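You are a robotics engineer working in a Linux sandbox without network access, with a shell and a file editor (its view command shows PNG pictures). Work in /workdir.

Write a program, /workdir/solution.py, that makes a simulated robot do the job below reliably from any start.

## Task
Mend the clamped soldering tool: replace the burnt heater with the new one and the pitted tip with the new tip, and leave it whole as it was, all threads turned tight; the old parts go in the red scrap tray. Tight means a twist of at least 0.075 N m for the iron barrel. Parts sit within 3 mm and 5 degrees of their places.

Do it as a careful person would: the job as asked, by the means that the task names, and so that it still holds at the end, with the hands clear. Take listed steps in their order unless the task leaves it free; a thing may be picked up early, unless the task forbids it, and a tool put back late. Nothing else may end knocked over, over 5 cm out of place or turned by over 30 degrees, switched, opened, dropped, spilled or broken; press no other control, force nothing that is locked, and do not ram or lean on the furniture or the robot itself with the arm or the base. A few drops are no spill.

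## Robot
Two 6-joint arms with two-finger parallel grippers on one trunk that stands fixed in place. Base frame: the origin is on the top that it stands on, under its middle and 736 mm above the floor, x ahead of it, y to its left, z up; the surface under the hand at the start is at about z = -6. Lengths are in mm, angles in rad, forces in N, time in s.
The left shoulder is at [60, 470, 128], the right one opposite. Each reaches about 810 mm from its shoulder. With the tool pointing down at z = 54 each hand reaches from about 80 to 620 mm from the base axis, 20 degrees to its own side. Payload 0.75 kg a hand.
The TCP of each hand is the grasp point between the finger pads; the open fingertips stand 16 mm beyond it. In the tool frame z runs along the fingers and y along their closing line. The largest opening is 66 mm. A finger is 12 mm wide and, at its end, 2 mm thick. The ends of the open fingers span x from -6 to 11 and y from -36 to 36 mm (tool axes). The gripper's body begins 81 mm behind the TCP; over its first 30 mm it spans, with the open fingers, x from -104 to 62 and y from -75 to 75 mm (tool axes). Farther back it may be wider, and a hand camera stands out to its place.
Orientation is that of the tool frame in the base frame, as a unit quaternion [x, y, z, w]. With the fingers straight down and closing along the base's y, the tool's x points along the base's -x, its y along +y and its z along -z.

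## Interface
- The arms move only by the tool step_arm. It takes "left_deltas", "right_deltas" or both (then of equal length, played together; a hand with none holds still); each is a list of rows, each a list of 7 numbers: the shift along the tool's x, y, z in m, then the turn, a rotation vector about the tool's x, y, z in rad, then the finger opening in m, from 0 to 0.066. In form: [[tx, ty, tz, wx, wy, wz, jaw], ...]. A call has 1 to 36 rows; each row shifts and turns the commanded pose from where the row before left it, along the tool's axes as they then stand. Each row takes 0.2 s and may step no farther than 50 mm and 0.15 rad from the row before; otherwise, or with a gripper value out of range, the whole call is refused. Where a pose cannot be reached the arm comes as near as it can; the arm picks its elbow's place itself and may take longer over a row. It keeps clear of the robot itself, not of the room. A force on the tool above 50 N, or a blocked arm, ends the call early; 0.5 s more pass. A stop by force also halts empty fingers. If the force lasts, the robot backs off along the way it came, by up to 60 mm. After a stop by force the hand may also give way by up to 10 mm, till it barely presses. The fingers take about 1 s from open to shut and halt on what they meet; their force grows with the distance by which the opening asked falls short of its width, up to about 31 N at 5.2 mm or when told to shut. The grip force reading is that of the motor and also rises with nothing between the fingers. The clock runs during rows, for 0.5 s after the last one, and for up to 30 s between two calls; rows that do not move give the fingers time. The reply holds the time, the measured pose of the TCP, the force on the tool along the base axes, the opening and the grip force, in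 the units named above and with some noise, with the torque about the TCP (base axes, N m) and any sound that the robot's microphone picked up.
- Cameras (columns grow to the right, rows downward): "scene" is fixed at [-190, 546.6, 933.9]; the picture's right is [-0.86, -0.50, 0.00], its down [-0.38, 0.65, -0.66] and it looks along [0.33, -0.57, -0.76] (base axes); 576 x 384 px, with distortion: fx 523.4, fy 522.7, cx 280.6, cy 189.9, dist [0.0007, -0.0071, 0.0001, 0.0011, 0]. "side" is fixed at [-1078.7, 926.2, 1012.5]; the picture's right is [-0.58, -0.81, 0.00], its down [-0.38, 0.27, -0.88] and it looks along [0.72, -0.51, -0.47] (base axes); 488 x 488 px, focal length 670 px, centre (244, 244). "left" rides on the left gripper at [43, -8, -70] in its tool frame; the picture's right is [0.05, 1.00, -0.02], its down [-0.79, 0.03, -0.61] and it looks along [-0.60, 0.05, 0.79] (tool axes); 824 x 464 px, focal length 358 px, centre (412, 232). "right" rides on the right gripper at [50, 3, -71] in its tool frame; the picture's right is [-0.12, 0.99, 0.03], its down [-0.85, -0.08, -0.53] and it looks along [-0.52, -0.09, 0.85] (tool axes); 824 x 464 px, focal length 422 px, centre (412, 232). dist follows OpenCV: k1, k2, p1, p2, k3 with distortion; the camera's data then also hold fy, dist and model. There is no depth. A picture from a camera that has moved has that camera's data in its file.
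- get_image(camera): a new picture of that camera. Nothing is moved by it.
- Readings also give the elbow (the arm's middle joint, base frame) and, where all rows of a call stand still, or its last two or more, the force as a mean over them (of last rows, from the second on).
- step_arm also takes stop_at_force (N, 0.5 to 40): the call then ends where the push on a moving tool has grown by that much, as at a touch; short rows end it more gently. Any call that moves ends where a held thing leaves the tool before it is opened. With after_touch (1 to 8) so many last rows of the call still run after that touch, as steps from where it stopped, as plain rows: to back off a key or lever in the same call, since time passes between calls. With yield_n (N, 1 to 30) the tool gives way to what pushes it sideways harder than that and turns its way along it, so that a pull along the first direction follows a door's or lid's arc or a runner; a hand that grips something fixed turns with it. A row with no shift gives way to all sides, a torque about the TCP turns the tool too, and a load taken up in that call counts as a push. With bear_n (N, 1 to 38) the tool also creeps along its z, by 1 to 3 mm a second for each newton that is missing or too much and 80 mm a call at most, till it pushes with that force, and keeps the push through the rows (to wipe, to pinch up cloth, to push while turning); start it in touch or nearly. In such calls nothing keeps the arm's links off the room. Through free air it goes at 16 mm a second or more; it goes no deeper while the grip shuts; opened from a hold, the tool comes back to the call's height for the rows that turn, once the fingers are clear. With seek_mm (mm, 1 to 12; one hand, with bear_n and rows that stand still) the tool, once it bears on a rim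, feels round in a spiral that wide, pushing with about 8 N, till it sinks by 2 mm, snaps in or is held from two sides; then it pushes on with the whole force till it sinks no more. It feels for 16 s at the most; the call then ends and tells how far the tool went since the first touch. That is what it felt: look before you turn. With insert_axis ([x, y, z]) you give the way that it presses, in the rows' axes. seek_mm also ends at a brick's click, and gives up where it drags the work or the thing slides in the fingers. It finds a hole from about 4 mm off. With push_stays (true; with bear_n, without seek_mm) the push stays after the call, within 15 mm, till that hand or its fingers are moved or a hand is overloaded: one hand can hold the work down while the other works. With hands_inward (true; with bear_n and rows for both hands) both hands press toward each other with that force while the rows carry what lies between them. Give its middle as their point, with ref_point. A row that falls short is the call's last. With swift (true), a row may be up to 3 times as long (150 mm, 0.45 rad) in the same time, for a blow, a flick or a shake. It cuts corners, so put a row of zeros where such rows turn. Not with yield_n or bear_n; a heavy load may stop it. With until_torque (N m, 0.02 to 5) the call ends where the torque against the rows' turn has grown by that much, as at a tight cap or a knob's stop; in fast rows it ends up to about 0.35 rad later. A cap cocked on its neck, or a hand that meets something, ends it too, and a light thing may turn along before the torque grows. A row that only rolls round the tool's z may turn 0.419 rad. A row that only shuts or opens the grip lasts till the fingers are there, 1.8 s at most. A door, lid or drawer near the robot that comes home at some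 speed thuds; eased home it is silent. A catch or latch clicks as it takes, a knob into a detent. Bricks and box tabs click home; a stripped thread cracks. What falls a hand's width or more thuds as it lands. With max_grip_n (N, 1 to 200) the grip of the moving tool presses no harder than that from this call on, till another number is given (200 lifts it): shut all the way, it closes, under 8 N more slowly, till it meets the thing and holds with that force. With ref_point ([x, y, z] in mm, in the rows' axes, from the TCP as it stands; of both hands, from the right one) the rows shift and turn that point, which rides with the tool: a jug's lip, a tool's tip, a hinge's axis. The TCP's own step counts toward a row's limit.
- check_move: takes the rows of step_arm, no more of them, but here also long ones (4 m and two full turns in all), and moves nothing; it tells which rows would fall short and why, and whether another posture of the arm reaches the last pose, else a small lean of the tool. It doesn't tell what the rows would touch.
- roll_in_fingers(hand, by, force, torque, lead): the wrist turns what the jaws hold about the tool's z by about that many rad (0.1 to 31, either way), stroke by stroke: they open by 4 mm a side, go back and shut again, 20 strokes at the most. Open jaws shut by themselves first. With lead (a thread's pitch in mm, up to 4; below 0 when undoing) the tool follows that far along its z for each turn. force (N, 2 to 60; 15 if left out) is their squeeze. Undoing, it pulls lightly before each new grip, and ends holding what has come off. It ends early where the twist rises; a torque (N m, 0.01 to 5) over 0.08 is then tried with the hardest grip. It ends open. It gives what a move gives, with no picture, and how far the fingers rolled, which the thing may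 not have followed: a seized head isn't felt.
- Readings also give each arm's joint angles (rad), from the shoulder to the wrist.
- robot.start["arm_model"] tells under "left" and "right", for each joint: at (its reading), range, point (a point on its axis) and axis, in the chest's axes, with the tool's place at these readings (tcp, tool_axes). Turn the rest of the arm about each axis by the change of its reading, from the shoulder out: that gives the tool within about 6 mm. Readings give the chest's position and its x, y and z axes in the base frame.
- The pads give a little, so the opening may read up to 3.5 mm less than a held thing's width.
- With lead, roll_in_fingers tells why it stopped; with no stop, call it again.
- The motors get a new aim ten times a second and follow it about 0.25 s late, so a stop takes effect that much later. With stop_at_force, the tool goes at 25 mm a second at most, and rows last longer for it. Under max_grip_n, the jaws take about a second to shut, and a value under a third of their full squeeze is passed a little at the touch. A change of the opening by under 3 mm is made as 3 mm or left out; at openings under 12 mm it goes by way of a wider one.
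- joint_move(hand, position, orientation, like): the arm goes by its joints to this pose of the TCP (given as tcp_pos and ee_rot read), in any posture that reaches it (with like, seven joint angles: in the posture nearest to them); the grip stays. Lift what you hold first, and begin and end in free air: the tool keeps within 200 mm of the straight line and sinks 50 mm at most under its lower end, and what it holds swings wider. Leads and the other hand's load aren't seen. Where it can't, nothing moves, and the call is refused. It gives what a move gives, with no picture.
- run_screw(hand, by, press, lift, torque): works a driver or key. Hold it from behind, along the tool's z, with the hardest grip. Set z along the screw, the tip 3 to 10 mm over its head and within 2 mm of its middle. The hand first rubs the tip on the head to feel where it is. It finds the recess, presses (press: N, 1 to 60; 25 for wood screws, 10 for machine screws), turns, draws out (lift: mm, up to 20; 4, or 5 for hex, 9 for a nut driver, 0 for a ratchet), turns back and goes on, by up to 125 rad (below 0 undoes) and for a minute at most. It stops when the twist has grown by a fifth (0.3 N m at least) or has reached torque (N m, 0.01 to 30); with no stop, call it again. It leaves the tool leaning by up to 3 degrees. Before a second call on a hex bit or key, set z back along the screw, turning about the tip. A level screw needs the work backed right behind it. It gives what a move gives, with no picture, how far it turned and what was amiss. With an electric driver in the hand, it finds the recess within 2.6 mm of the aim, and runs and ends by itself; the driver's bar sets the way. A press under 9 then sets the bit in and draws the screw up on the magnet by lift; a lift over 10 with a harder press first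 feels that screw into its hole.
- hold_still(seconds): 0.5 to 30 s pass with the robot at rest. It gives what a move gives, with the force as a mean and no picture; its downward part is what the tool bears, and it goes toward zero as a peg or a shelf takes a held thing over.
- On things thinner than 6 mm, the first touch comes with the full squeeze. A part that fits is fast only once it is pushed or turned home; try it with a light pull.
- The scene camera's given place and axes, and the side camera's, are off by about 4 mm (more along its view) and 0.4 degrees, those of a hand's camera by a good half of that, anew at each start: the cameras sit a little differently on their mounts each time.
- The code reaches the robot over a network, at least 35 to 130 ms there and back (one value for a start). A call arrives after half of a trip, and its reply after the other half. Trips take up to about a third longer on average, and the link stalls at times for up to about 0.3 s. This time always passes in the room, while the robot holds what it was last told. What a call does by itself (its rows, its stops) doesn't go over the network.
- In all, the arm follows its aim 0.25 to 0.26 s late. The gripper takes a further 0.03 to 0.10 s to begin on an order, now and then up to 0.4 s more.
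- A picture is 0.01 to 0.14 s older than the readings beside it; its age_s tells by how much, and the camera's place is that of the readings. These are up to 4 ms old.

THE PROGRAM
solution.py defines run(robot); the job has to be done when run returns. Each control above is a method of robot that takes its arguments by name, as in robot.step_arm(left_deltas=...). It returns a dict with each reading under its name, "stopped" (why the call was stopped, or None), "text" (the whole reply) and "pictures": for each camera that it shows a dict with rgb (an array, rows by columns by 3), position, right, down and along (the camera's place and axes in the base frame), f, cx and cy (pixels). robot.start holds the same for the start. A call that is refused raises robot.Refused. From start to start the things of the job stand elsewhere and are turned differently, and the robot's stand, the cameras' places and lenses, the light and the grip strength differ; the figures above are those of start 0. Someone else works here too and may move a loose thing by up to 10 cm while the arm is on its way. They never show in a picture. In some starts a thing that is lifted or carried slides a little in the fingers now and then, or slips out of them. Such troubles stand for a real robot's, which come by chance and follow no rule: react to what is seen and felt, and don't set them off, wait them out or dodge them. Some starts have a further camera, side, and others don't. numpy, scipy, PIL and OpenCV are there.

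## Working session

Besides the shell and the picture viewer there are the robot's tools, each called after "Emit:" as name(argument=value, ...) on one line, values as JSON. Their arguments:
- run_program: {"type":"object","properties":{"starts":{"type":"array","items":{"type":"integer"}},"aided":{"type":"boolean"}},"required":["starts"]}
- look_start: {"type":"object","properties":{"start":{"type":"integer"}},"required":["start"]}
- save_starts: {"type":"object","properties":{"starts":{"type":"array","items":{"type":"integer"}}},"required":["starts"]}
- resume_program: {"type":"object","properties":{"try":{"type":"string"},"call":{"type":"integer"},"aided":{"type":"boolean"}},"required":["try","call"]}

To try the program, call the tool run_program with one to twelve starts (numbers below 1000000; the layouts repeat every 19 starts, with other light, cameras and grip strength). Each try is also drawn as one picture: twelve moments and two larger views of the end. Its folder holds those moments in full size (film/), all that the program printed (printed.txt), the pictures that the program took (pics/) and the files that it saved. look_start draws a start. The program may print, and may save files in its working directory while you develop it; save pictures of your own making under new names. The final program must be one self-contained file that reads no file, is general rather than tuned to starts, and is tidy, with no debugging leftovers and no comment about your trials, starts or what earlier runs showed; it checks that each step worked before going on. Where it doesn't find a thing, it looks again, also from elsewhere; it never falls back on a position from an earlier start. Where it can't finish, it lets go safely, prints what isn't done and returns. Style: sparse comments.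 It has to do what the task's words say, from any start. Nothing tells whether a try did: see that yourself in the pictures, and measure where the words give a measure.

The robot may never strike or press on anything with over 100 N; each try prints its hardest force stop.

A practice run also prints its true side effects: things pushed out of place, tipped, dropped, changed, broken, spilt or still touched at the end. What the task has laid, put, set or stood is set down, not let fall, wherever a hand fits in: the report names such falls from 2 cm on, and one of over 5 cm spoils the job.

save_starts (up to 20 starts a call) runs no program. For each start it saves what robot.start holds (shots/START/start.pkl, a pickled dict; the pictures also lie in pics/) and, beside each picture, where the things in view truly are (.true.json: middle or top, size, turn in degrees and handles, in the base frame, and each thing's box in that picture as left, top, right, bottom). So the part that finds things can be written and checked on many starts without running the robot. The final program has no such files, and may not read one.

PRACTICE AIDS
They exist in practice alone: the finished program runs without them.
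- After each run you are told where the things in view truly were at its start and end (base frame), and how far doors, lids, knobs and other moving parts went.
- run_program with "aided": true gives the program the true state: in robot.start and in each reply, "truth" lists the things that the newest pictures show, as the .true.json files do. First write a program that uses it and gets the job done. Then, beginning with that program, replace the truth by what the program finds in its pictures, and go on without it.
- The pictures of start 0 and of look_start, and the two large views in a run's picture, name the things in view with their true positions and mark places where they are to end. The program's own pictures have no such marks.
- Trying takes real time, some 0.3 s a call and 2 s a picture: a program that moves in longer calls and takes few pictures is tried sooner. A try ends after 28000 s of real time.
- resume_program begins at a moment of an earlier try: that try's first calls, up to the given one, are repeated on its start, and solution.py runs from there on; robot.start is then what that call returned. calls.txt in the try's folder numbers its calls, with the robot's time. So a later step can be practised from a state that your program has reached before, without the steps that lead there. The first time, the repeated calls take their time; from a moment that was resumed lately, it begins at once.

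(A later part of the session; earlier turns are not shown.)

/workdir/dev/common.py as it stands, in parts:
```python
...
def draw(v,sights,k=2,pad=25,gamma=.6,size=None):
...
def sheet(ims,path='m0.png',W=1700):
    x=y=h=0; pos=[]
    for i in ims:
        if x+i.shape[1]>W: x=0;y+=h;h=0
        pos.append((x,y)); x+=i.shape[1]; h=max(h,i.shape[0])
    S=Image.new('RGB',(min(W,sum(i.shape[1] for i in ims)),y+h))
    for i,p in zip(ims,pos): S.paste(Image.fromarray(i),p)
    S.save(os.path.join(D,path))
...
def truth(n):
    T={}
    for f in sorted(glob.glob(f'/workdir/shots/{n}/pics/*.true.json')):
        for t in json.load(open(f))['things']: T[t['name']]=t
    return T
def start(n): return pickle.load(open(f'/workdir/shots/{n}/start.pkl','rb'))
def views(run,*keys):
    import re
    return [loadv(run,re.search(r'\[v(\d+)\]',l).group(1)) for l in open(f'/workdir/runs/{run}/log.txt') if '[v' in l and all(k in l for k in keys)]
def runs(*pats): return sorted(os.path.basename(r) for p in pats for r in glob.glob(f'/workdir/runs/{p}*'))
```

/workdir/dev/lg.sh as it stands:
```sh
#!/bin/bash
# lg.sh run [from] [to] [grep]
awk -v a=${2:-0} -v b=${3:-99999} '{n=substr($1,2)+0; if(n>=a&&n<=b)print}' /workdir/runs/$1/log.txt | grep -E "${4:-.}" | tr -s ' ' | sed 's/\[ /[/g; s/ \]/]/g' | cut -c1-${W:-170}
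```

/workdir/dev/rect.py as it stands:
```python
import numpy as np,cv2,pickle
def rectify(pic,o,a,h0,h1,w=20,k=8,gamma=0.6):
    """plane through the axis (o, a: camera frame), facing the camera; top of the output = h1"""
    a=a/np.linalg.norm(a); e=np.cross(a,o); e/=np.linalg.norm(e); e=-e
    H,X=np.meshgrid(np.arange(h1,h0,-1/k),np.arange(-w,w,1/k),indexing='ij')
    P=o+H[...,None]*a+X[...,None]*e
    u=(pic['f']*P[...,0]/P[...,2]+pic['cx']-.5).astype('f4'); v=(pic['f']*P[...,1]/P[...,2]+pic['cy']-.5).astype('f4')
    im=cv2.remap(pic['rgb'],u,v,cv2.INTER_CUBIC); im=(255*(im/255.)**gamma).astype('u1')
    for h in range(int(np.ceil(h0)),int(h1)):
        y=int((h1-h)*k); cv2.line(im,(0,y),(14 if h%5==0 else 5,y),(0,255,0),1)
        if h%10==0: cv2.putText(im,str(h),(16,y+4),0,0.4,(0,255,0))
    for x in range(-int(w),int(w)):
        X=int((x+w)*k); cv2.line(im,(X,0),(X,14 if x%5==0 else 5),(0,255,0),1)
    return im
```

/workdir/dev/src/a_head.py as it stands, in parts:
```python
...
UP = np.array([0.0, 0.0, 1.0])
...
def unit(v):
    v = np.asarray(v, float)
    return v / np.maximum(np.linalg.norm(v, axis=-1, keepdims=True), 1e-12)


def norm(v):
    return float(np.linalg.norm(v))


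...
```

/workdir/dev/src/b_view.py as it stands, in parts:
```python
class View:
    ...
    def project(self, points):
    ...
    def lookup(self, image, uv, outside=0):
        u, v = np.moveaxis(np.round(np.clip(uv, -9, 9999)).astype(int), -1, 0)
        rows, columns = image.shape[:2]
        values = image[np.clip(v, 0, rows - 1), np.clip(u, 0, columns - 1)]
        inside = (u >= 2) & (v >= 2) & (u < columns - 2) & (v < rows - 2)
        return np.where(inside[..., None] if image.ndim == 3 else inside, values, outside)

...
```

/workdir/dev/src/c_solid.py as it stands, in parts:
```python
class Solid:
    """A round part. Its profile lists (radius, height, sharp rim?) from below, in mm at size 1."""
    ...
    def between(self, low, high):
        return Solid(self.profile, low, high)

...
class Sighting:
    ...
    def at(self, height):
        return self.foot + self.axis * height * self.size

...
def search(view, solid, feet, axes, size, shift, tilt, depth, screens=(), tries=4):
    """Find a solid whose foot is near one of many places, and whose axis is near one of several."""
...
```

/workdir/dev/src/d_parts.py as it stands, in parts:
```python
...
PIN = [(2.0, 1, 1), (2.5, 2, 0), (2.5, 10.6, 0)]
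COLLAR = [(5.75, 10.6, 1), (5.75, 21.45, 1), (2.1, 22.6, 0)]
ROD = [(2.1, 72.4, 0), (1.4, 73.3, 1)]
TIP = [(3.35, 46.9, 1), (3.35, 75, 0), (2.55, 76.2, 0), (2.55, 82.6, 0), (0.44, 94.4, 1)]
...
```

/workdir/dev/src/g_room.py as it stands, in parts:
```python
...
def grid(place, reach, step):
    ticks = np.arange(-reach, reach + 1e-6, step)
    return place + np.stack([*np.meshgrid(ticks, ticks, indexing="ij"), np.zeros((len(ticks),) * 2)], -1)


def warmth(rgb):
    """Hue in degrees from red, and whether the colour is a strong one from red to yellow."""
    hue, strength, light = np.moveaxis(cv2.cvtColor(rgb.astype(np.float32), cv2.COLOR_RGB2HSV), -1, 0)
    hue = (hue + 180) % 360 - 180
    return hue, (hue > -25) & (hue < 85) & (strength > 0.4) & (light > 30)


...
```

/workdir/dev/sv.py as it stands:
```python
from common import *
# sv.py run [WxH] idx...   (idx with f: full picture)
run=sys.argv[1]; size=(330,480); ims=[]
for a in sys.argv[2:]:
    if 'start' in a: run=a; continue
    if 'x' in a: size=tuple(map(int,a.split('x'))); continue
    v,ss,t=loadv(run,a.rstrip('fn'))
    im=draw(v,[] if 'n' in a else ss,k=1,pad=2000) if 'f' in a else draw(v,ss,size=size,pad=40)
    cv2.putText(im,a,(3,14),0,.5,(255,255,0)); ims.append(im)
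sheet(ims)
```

View /workdir/start0/pics/000_scene.png

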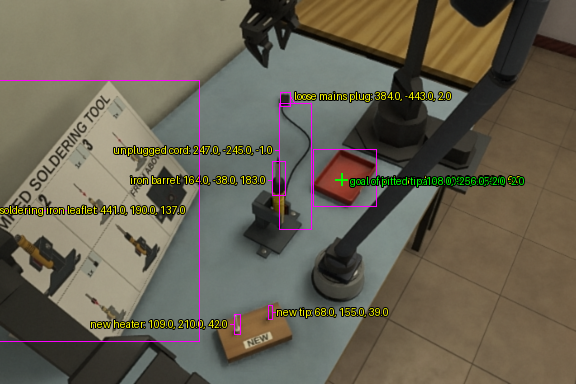

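```bash
cd /workdir/dev; cat > t14.py <<'E'
from common import *
ims=[]
H=Solid(PIN+COLLAR+ROD).between(10.6,99); T_=Solid(TIP)
for r in runs('012','013'):
    T=pickle.load(open(f'../runs/{r}/truth.pkl','rb'))
    s=T['iron barrel']['size'][2]/79
    for v,_,a in views(r,'gaze block'):
        table=float(a[2]); c=np.array([*T['spares block']['centre'][:2],table+21*s])
        t=time.time(); out=[]
        feet=grid(c,90,1.5).reshape(-1,3)
        warm=cv2.morphologyEx(warmth(v.smooth)[1].astype('u1'),cv2.MORPH_CLOSE,np.ones((31,31)))
        feet=feet[v.lookup(warm,v.project(feet))>0]
        axes=[unit(UP+by*v.axes[0]) for by in (-.04,0,.04)]
        h=search(v,H,feet-UP*10.6*s,axes,s,2,0.02,6)
        feet=feet[np.linalg.norm(feet[:,:2]-h.foot[:2],axis=1)>18]
        p=search(v,T_,feet-UP*46.9*s,axes,s,2,0.02,6,[h],tries=6)
        print(r,len(feet),'%.2f'%h.match,h.at(36)[:2]-T['new heater']['centre'][:2],'%.2f'%p.match,p.at(70)[:2]-T['new tip']['centre'][:2],'%.1fs'%(time.time()-t))
        ims.append(draw(v,[h,p],size=(340,300),pad=60))
sheet(ims)
E
python3 t14.py || rm m0.png
```

```text
012_start21 2549 0.72 [-3.62 -3.02] 0.75 [-2.26 -2.24] 0.4s
012_start21 1855 0.71 [-4.58 -1.43] 0.78 [-3.73  1.41] 0.3s
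013_start22 3634 0.82 [-1.97  2.03] 0.76 [-1.44  1.99] 0.4s
013_start22 3766 0.66 [-2.85  1.12] 0.74 [-2.81  2.5 ] 0.4s
013_start26 3044 0.67 [0.23 1.49] 0.65 [-0.01  1.03] 0.4s
013_start26 3000 0.82 [-0.72  1.23] 0.61 [11.18  1.7 ] 0.4s
013_start29 3363 0.76 [1.15 0.06] 0.65 [1.16 0.69] 0.4s
013_start29 3474 0.76 [1.05 1.31] 0.55 [-0.62  1.98] 0.4s
013_start31 3308 0.79 [-0.07 -7.98] 0.88 [ 2.24 -8.55] 0.4s
013_start31 3140 0.75 [ 1.96 -8.09] 0.84 [ 4.28 -7.16] 0.4s
013_start34 2994 0.73 [2.01 1.9 ] 0.78 [1.29 2.92] 0.4s
013_start34 2995 0.81 [2.51 1.32] 0.69 [0.9  3.06] 0.4s
013_start37 3486 0.25 [ 18.83 -29.35] 0.79 [-7.02  0.96] 0.3s
013_start37 3214 0.81 [-7.82  2.02] 0.58 [-57.06  38.46] 0.4s
```

View /workdir/dev/m0.png

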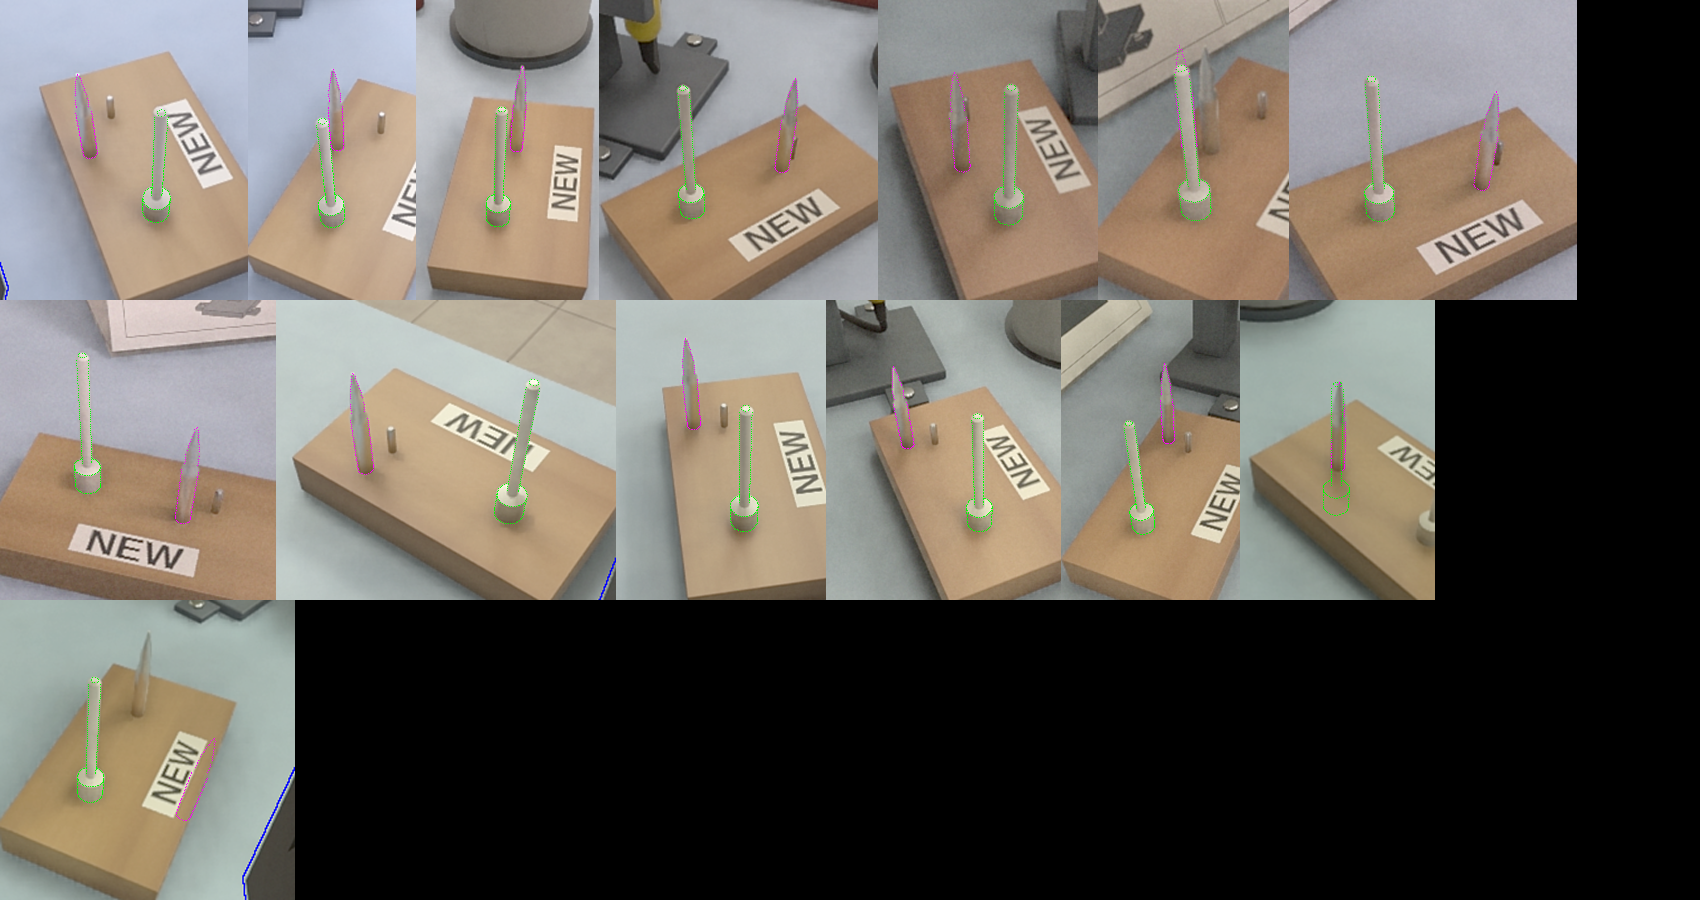

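```bash
cd /workdir/dev; grep -n "seize\|snap\|pop\|stroke" ../runs/010_start0/log.txt | cut -c1-200; python3 -c "
from common import *
s=start(0); print(s['arm_model']['left']['range'])"
```

```text
36:#109 147s seize pitted tip 5.8 [0.8  0.   0.2  0.   0.04 0.03] 
55:#135 182s seize burnt heater 2.9 [-0.2  -3.2   1.4  -0.22  0.08 -0.06] 
61:#141 189s   >> step_arm None ['heard: pop'] 
74:#166 219s seize new heater 3.2 [ 0.1  -0.5  -0.3  -0.16  0.09 -0.13] 
109:#203 260s   >> step_arm None ['heard: snap'] 
147:#233 297s seize new tip 5.8 [-0.9   1.2   0.2  -0.12 -0.14  0.06] 
281:#317 388s seize barrel 24.3 [-2.1  -1.4   3.1   0.06 -0.1  -0.02] 
402:#397 479s stroke None [ 1.5   7.1  -0.8  -0.39  0.04  0.04] 0.111  [v126]
411:#404 489s stroke None [ 0.9   1.   -0.8  -0.1  -0.02  0.  ] 0.087  [v127]
421:#412 501s stroke None [ 3.    5.   -0.7  -0.51 -0.02  0.04] 0.129  [v128]
430:#419 512s stroke None [ 2.    0.5  -0.8   0.09 -0.18 -0.01] 0.209  [v129]
445:#432 529s stroke None [ 1.4   7.8  -1.6  -0.09 -0.06  0.04] 0.167  [v130]
455:#440 540s stroke stopped in row 8 (right hand): the torque grew by the amount asked; the commanded pose is now the measured one [ 0.4  -2.5   1.5   0.05  0.   -0.09] 0.0  [v131]
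[[-3.05433, 3.05433], [-1.81514, 1.22173], [0.0, 0.0], [0.03491, 3.10669], [-3.05433, 3.05433], [-1.8326, 2.19911], [-3.05433, 3.05433]]
```

```bash
cd /workdir/dev; W=150 ./lg.sh 010_start0 175 215 "sink|drive|offset|>>|settle|truth"; echo; W=150 ./lg.sh 010_start0 240 290 "sink|drive|offset|>>|settle|truth";  echo; W=150 ./lg.sh 010_start0 330 392 "sink|drive|offset|>>|settle|truth"; W=150 ./lg.sh 010_start0 20 90 "drive|settle"
```

```text
#177 234s offset [-3.69 33.94 28.51] [-0.04 -0.45] 
#180 237s offset [-0.74 0.26 20.73] [0.14 -0.14] 
#188 246s settle left 8 [-0.71 0.47 -0.45 -0.52 -0.47 -2.03] 
#190 246s offset [0.5 -0.34 14.89] [0.31 -0.52] 
#195 251s settle left 5 [0.18 0.14 -0.04 -0.74 0.31 -1.95] 
#196 253s sink 9.053 5.728 [-1.7 9.3 0.4 -0.22 -0.08 -0.02] 
#198 253s offset [0.33 -1.23 9.26] [-0.15 -1.47] 
#199 255s drive 0.0 0.228 [0.38 -0.91 12.03] [-1.1 0.5 11.5 0.51 0.17 0.02] 3.2 
#200 257s drive 4.0 0.095 [0.57 -1.3 11.94] [-0.6 -0.3 13.6 0.33 0.08 0.02] 3.2 
#201 258s drive 8.0 0.001 [0.57 -1.21 11.94] [0.4 0.7 17.7 -0.16 -0.04 0.] 3.2 
#202 259s drive 12.0 -0.008 [0.86 -1.6 11.95] [-2.4 7.9 21.9 -0.05 -0.05 -0.06] 3.2 
#203 260s >> step_arm None ['heard: snap'] 
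#203 260s drive 16.0 8.359 [0.87 -1.53 3.59] [0.3 3.1 22.9 -0.33 -0.1 0.] 3.2 
#204 262s drive 0.0 -0.141 [0.44 -1.03 3.73] [1.6 -9. 7.2 0.37 0.01 0.04] 3.2 
#205 263s drive 4.0 -0.211 [0.43 -0.93 3.94] [0.3 -2.7 14.5 0.48 0.06 0.03] 3.2 
#206 264s drive 8.0 0.111 [0.64 -0.83 3.83] [-2.7 5. 16.3 0.02 0.05 0.01] 3.2 
#207 266s drive 12.0 0.083 [0.53 -0.94 3.74] [-1.4 3.8 26.9 0.39 0.11 0.02] 3.2 
#208 267s drive 16.0 0.021 [0.95 -0.82 3.72] [-2.4 6.7 33.5 -0.1 -0.07 0.04] 3.2 
#209 268s drive 20.0 0.001 [0.95 -0.73 3.72] [-0.9 4.1 33.8 -0.3 0.01 -0.01] 3.2 
#210 269s drive 24.0 0.187 [1.14 -0.63 3.54] [-2.3 11.4 37.8 -0.17 -0.04 -0.06] 3.2 
#211 270s drive 28.0 0.091 [1.13 -0.64 3.44] [-2.1 9. 41.6 -0.5 -0.14 0.04] 3.2 
#212 272s >> step_arm stopped in row 3 (left hand): the force on the tool passed its limit at 50 N (the readings are from after the stop); the command
#214 272s offset [-0.19 0.25 1.55] [0.98 -4.64] 
#215 274s >> step_arm None ['stops so far: 1, the hardest at 50 N'] 

#241 309s >> step_arm None ['stops so far: 1, the hardest at 50 N'] 
#242 311s >> step_arm None ['stops so far: 1, the hardest at 50 N'] 
#244 314s >> step_arm None ['stops so far: 1, the hardest at 50 N'] 
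#246 314s offset [-5.64 43.19 93.47] [-0.22 1.08] 
#247 317s >> step_arm None ['stops so far: 1, the hardest at 50 N'] 
#249 317s offset [0.56 1.53 83.94] [0.14 -0.4] 
#250 319s >> step_arm None ['stops so far: 1, the hardest at 50 N'] 
#251 320s >> step_arm None ['stops so far: 1, the hardest at 50 N'] 
#252 321s >> step_arm None ['stops so far: 1, the hardest at 50 N'] 
#253 322s >> step_arm None ['stops so far: 1, the hardest at 50 N'] 
#254 323s >> step_arm None ['stops so far: 1, the hardest at 50 N'] 
#255 324s >> step_arm None ['stops so far: 1, the hardest at 50 N'] 
#256 325s >> step_arm None ['stops so far: 1, the hardest at 50 N'] 
#257 326s >> step_arm None ['stops so far: 1, the hardest at 50 N'] 
#257 326s settle left 8 [0.36 2.69 1.42 0.01 0.1 0.96] 
#259 326s offset [-0.72 -2.45 76.1] [0.08 0.07] 
#260 328s >> step_arm None ['stops so far: 1, the hardest at 50 N'] 
#261 329s >> step_arm None ['stops so far: 1, the hardest at 50 N'] 
#262 330s >> step_arm None ['stops so far: 1, the hardest at 50 N'] 
#263 331s >> step_arm None ['stops so far: 1, the hardest at 50 N'] 
#264 332s >> step_arm None ['stops so far: 1, the hardest at 50 N'] 
#265 333s >> step_arm None ['stops so far: 1, the hardest at 50 N'] 
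#266 334s >> step_arm None ['stops so far: 1, the hardest at 50 N'] 
#267 335s >> step_arm None ['stops so far: 1, the hardest at 50 N'] 
#267 335s settle left 8 [0.52 0.24 -2.43 -0.01 -0.13 1.59] 
#269 335s offset [-2.05 0.51 80.61] [-0.03 -0.35] 
#270 337s >> step_arm None ['stops so far: 1, the hardest at 50 N'] 
#271 338s >> step_arm None ['stops so far: 1, the hardest at 50 N'] 
#272 339s >> step_arm None ['stops so far: 1, the hardest at 50 N'] 
#273 340s >> step_arm None ['stops so far: 1, the hardest at 50 N'] 
#274 341s >> step_arm None ['stops so far: 1, the hardest at 50 N'] 
#275 342s >> step_arm None ['stops so far: 1, the hardest at 50 N'] 
#276 343s >> step_arm None ['stops so far: 1, the hardest at 50 N'] 
#277 344s >> step_arm None ['stops so far: 1, the hardest at 50 N'] 
#277 344s settle left 8 [0.37 -0.5 1.94 -0.91 0.27 2.94] 
#279 344s offset [-0.23 0.87 76.2] [-0.08 -0.63] 
#280 346s >> step_arm None ['stops so far: 1, the hardest at 50 N'] 
#281 347s >> step_arm None ['stops so far: 1, the hardest at 50 N'] 
#282 348s >> step_arm None ['stops so far: 1, the hardest at 50 N'] 
#283 349s >> step_arm None ['stops so far: 1, the hardest at 50 N'] 
#284 350s >> step_arm None ['stops so far: 1, the hardest at 50 N'] 
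#285 351s >> step_arm None ['stops so far: 1, the hardest at 50 N'] 
#285 351s settle left 6 [-0.14 0.12 -0.75 -0.32 -0.5 2.] 
#287 351s offset [-0.27 0.78 78.07] [0.56 -0.2] 
#287 351s settle left 0 [0.06 -0.08 -0.33 -0.19 -0.56 2.03] 
#288 354s >> step_arm None ['stops so far: 1, the hardest at 50 N'] 
#288 354s sink 9.364 2.92 [-1.5 3.7 2.8 0.23 0.09 0.] 
#290 354s offset [-0.62 -0.47 75.03] [0.87 -0.46] 

#330 403s offset [0.96 1.09 74.58] [-0.42 -0.37] 
#331 405s >> step_arm None ['stops so far: 1, the hardest at 50 N'] 
#332 406s >> step_arm None ['stops so far: 1, the hardest at 50 N'] 
#333 407s >> step_arm None ['stops so far: 1, the hardest at 50 N'] 
#334 408s >> step_arm None ['stops so far: 1, the hardest at 50 N'] 
#335 409s >> step_arm None ['stops so far: 1, the hardest at 50 N'] 
#336 410s >> step_arm None ['stops so far: 1, the hardest at 50 N'] 
#337 411s >> step_arm None ['stops so far: 1, the hardest at 50 N'] 
#338 412s >> step_arm None ['stops so far: 1, the hardest at 50 N'] 
#338 412s settle right 8 [-0.79 -1.9 -0.4 -0.1 0.35 0.99] 
#340 412s offset [0.54 0.53 70.98] [-0.62 -0.16] 
#341 414s >> step_arm None ['stops so far: 1, the hardest at 50 N'] 
#342 415s >> step_arm None ['stops so far: 1, the hardest at 50 N'] 
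#343 416s >> step_arm None ['stops so far: 1, the hardest at 50 N'] 
#344 417s >> step_arm None ['stops so far: 1, the hardest at 50 N'] 
#345 418s >> step_arm None ['stops so far: 1, the hardest at 50 N'] 
#345 418s settle right 5 [0.01 -0.36 -1.05 0.22 0.33 -0.3] 
#347 418s offset [-0.02 -0.33 70.9] [-0.55 0.08] 
#348 420s >> step_arm None ['stops so far: 1, the hardest at 50 N'] 
#349 421s >> step_arm None ['stops so far: 1, the hardest at 50 N'] 
#350 422s >> step_arm None ['stops so far: 1, the hardest at 50 N'] 
#351 424s >> step_arm None ['stops so far: 1, the hardest at 50 N'] 
#352 424s >> step_arm None ['stops so far: 1, the hardest at 50 N'] 
#353 426s >> step_arm None ['stops so far: 1, the hardest at 50 N'] 
#354 427s >> step_arm None ['stops so far: 1, the hardest at 50 N'] 
#355 428s >> step_arm None ['stops so far: 1, the hardest at 50 N'] 
#355 428s settle right 8 [-0.56 -0.95 -1.52 0.07 0.63 2.15] 
#357 428s offset [0.25 -0.08 71.92] [-1.02 0.26] 
#358 430s >> step_arm None ['stops so far: 1, the hardest at 50 N'] 
#359 431s >> step_arm None ['stops so far: 1, the hardest at 50 N'] 
#360 432s >> step_arm None ['stops so far: 1, the hardest at 50 N'] 
#361 433s >> step_arm None ['stops so far: 1, the hardest at 50 N'] 
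#362 434s >> step_arm None ['stops so far: 1, the hardest at 50 N'] 
#363 435s >> step_arm None ['stops so far: 1, the hardest at 50 N'] 
#364 436s >> step_arm None ['stops so far: 1, the hardest at 50 N'] 
#365 437s >> step_arm None ['stops so far: 1, the hardest at 50 N'] 
#365 437s settle right 8 [-0.14 -0.72 -0.96 0.32 0.74 1.12] 
#367 437s offset [-0.01 -0.47 71.02] [-0.97 0.28] 
#368 439s >> step_arm None ['stops so far: 1, the hardest at 50 N'] 
#369 440s >> step_arm None ['stops so far: 1, the hardest at 50 N'] 
#370 441s >> step_arm None ['stops so far: 1, the hardest at 50 N'] 
#371 442s >> step_arm None ['stops so far: 1, the hardest at 50 N'] 
#372 443s >> step_arm None ['stops so far: 1, the hardest at 50 N'] 
#373 444s >> step_arm None ['stops so far: 1, the hardest at 50 N'] 
#374 445s >> step_arm None ['stops so far: 1, the hardest at 50 N'] 
#375 446s >> step_arm None ['stops so far: 1, the hardest at 50 N'] 
#375 446s settle right 8 [-0.38 -0.09 -0.08 0.2 -0.17 -0.57] 
#376 448s >> step_arm None ['stops so far: 1, the hardest at 50 N'] 
#376 448s drive 0.0 8.87 [0.36 0.99 61.54] [1.4 6.6 4.9 -0.27 -0.02 0.07] 24.3 
#377 450s >> step_arm None ['stops so far: 1, the hardest at 50 N'] 
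#377 450s drive 0.0 9.071 [1.03 1.02 52.47] [0.9 7.2 4.3 -0.24 0.03 -0.02] 24.3 
#378 452s >> step_arm None ['stops so far: 1, the hardest at 50 N'] 
#378 452s drive 0.0 8.759 [1.25 1.1 43.71] [2. 6.8 3.3 -0.2 0.09 0.06] 24.3 
#379 453s >> step_arm None ['stops so far: 1, the hardest at 50 N'] 
#379 453s drive 0.0 9.431 [0.23 1.32 34.28] [1.2 7.3 3.4 -0.26 0.05 -0.01] 24.3 
#380 455s >> step_arm None ['stops so far: 1, the hardest at 50 N'] 
#380 455s drive 0.0 10.007 [0.19 0.71 24.27] [1.9 6.9 3. -0.25 0. 0.01] 24.3 
#381 457s >> step_arm None ['stops so far: 1, the hardest at 50 N'] 
#381 457s drive 0.0 10.477 [0.75 1.44 13.8] [1.4 0.5 3.3 -0.23 0.13 -0.03] 24.3 
#382 459s >> step_arm None ['stops so far: 1, the hardest at 50 N'] 
#382 459s drive 0.0 6.879 [0.12 1.56 6.92] [1.5 5.8 2.7 -0.23 0.1 0.] 24.3 
#383 460s >> step_arm None ['stops so far: 1, the hardest at 50 N'] 
#383 460s drive 0.0 3.188 [0.05 2.36 3.73] [0. 4.1 17.6 -0.48 0.07 -0.01] 24.3 
#384 462s >> step_arm None ['stops so far: 1, the hardest at 50 N'] 
#384 462s drive 0.0 0.027 [0.04 2.35 3.7] [0.1 5.5 8.3 -0.16 -0.22 0.04] 24.3 
#385 463s >> step_arm None ['stops so far: 1, the hardest at 50 N'] 
#385 463s drive 4.0 -0.002 [0.04 2.35 3.7] [-0.6 2.8 12.2 0.19 -0.04 0.02] 24.3 
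#387 463s offset [0.16 0.88 3.83] [0.21 2.16] 
#388 466s >> step_arm None ['stops so far: 1, the hardest at 50 N'] 
#389 467s >> step_arm None ['stops so far: 1, the hardest at 50 N'] 
#390 468s >> step_arm None ['stops so far: 1, the hardest at 50 N'] 
#391 470s >> step_arm None ['stops so far: 1, the hardest at 50 N'] 
#392 471s >> step_arm None ['stops so far: 1, the hardest at 50 N'] 
#32 38s settle right 8 [0.44 2.33 -0.01 1.1 -0.22 -0.21] 
#39 48s settle right 1 [0.3 -0.97 0.84 -0.34 0.17 0.47] 
#45 58s settle right 1 [0.79 0.64 -0.54 -0.24 -0.07 0.6] 
#56 72s settle right 6 [-0.8 -0.19 0.24 -0.33 0.16 0.26] 
#59 77s drive 0.0 0.35 [-0.18 0.1 -4.65] [-1.7 -7.4 -30.4 0.48 0.05 0.] 24.0 
#60 78s drive 4.0 0.007 [-0.08 0.11 -4.64] [2.7 10.1 -4.7 -0.3 0.14 0.01] 24.0 
#70 90s settle right 7 [0.13 -0.13 -0.63 0.25 0.23 -0.05] 
#73 95s drive 0.0 0.25 [-0.09 0. -4.75] [-2. -5. -30.6 0.49 -0.03 -0.03] 24.3 
#74 96s drive 4.0 -0.02 [0.01 0.1 -4.77] [2.9 13.2 -3.8 -0.44 0.13 0.06] 24.3 
#79 103s settle right 2 [-0.41 -0.14 -0.1 0.24 -0.01 -0.39] 
#82 108s drive 0.0 7.116 [0.02 0.1 2.12] [0.2 2.3 -4.8 0.24 -0.02 -0.03] 24.3 
```

```bash
cd /workdir/dev; sed -i 's/| grep -E/| grep -v "stops so far" | grep -E/' lg.sh; W=260 ./lg.sh 010_start0 212 320 "truth"; W=150 ./lg.sh 010_start0 288 310 "drive|offset|sight"; python3 sv.py 010_start0 $(./lg.sh 010_start0 214 310 "sight right" | grep -E "^#(21[0-9]|22[0-2]|28[69]|29|30)" | grep "iron" | grep -o 'v[0-9]*\]' | tr -d 'v]') || rm m0.png
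```

```text
#220 283s truth ('new tip', [71.0, 158.0, 39.0], 0, -177.0, [15.0, 63.0]) ('new heater', [164.0, -41.0, 181.0], 5, -147.0, [144.0, 218.0]) 
#307 377s truth ('new tip', [165.0, -44.0, 215.0], 6, -142.0, [190.0, 239.0]) ('new heater', [164.0, -41.0, 181.0], 6, -147.0, [144.0, 218.0]) 
#289 354s sight right iron 0.58 [0.71 0.72 -0.41] [-0.12 -0.49] [0.35 0.42 0.92] 1.006 [v80]
#289 354s sight right new tip 0.67 [-0.53 -0.65 -0.33] [1.03 -0.39] [0.82 1.5 1.25] 1.006 [v81]
#290 354s sight left iron 0.77 [-0.12 1.14 1.27] [-0.23 0.12] [0.75 1.05 1.04] 1.006 [v82]
#290 354s sight left new tip 0.7 [0.17 -0.38 -0.2] [0.73 -0.1] [0.25 0.6 0.92] 1.006 [v83]
#290 354s offset [-0.62 -0.47 75.03] [0.87 -0.46] 
#291 356s drive 0.0 3.376 [0.23 -0.84 28.47] [2.9 -11. 4.5 0.26 -0.01 0.02] 5.8 
#292 357s drive 0.0 2.793 [0.33 -0.78 25.68] [2.3 -11.4 4.5 0.27 0.07 0.03] 5.8 
#293 358s drive 0.0 3.112 [0.44 -0.93 22.57] [3.2 -11.6 4.6 0.23 0.08 0.03] 5.8 
#294 360s drive 0.0 1.675 [0.43 -0.64 20.89] [3.2 -12. 6.1 0.33 0.01 0.] 5.8 
#295 361s drive 0.0 0.474 [0.83 -0.84 20.42] [0.8 -3.1 9.6 0.39 0.08 -0.05] 5.8 
#296 363s drive 4.0 10.259 [0.69 -0.51 10.16] [-0.5 2.4 1.7 -0.17 -0.09 0.02] 5.8 
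#297 364s drive 0.0 0.786 [1.05 -0. 9.37] [3.5 -9.5 5.9 0.33 0.05 0.] 5.8 
#298 365s drive 4.0 4.222 [1.16 0.63 5.15] [0.2 1.2 7.9 0.08 -0.03 0.02] 5.8 
#299 366s drive 4.0 0.066 [1.56 -0.15 5.08] [1.7 -2.8 15.8 0.38 -0.01 -0.01] 5.8 
#300 366s sight right iron 0.61 [0.18 0.42 -0.13] [-0.55 -0.3] [0.35 0.42 0.9] 1.006 [v84]
#300 366s sight right new tip 0.79 [-2.28 -3.65 0.17] [1.69 -0.83] [1.75 3.38 2.14] 1.006 [v85]
#301 366s sight left iron 0.73 [0.38 0.88 -0.04] [0.27 -1.2] [1.48 1.25 1.3] 1.006 [v86]
#301 366s sight left new tip 0.61 [0.33 -0.19 0.2] [-0.67 -1.76] [0.24 0.55 0.83] 1.006 [v87]
#301 366s offset [0.63 -1.31 47.91] [0.51 -1.66] 
#305 372s sight right iron 0.55 [0.15 0.25 -0.04] [-0.36 -0.15] [0.35 0.42 0.89] 1.006 [v88]
#309 380s sight right barrel 0.79 [-5.68 -1.28 6.71] [0.57 0.17] [5.34 5.71 4.2] 1.006 [v89]
```

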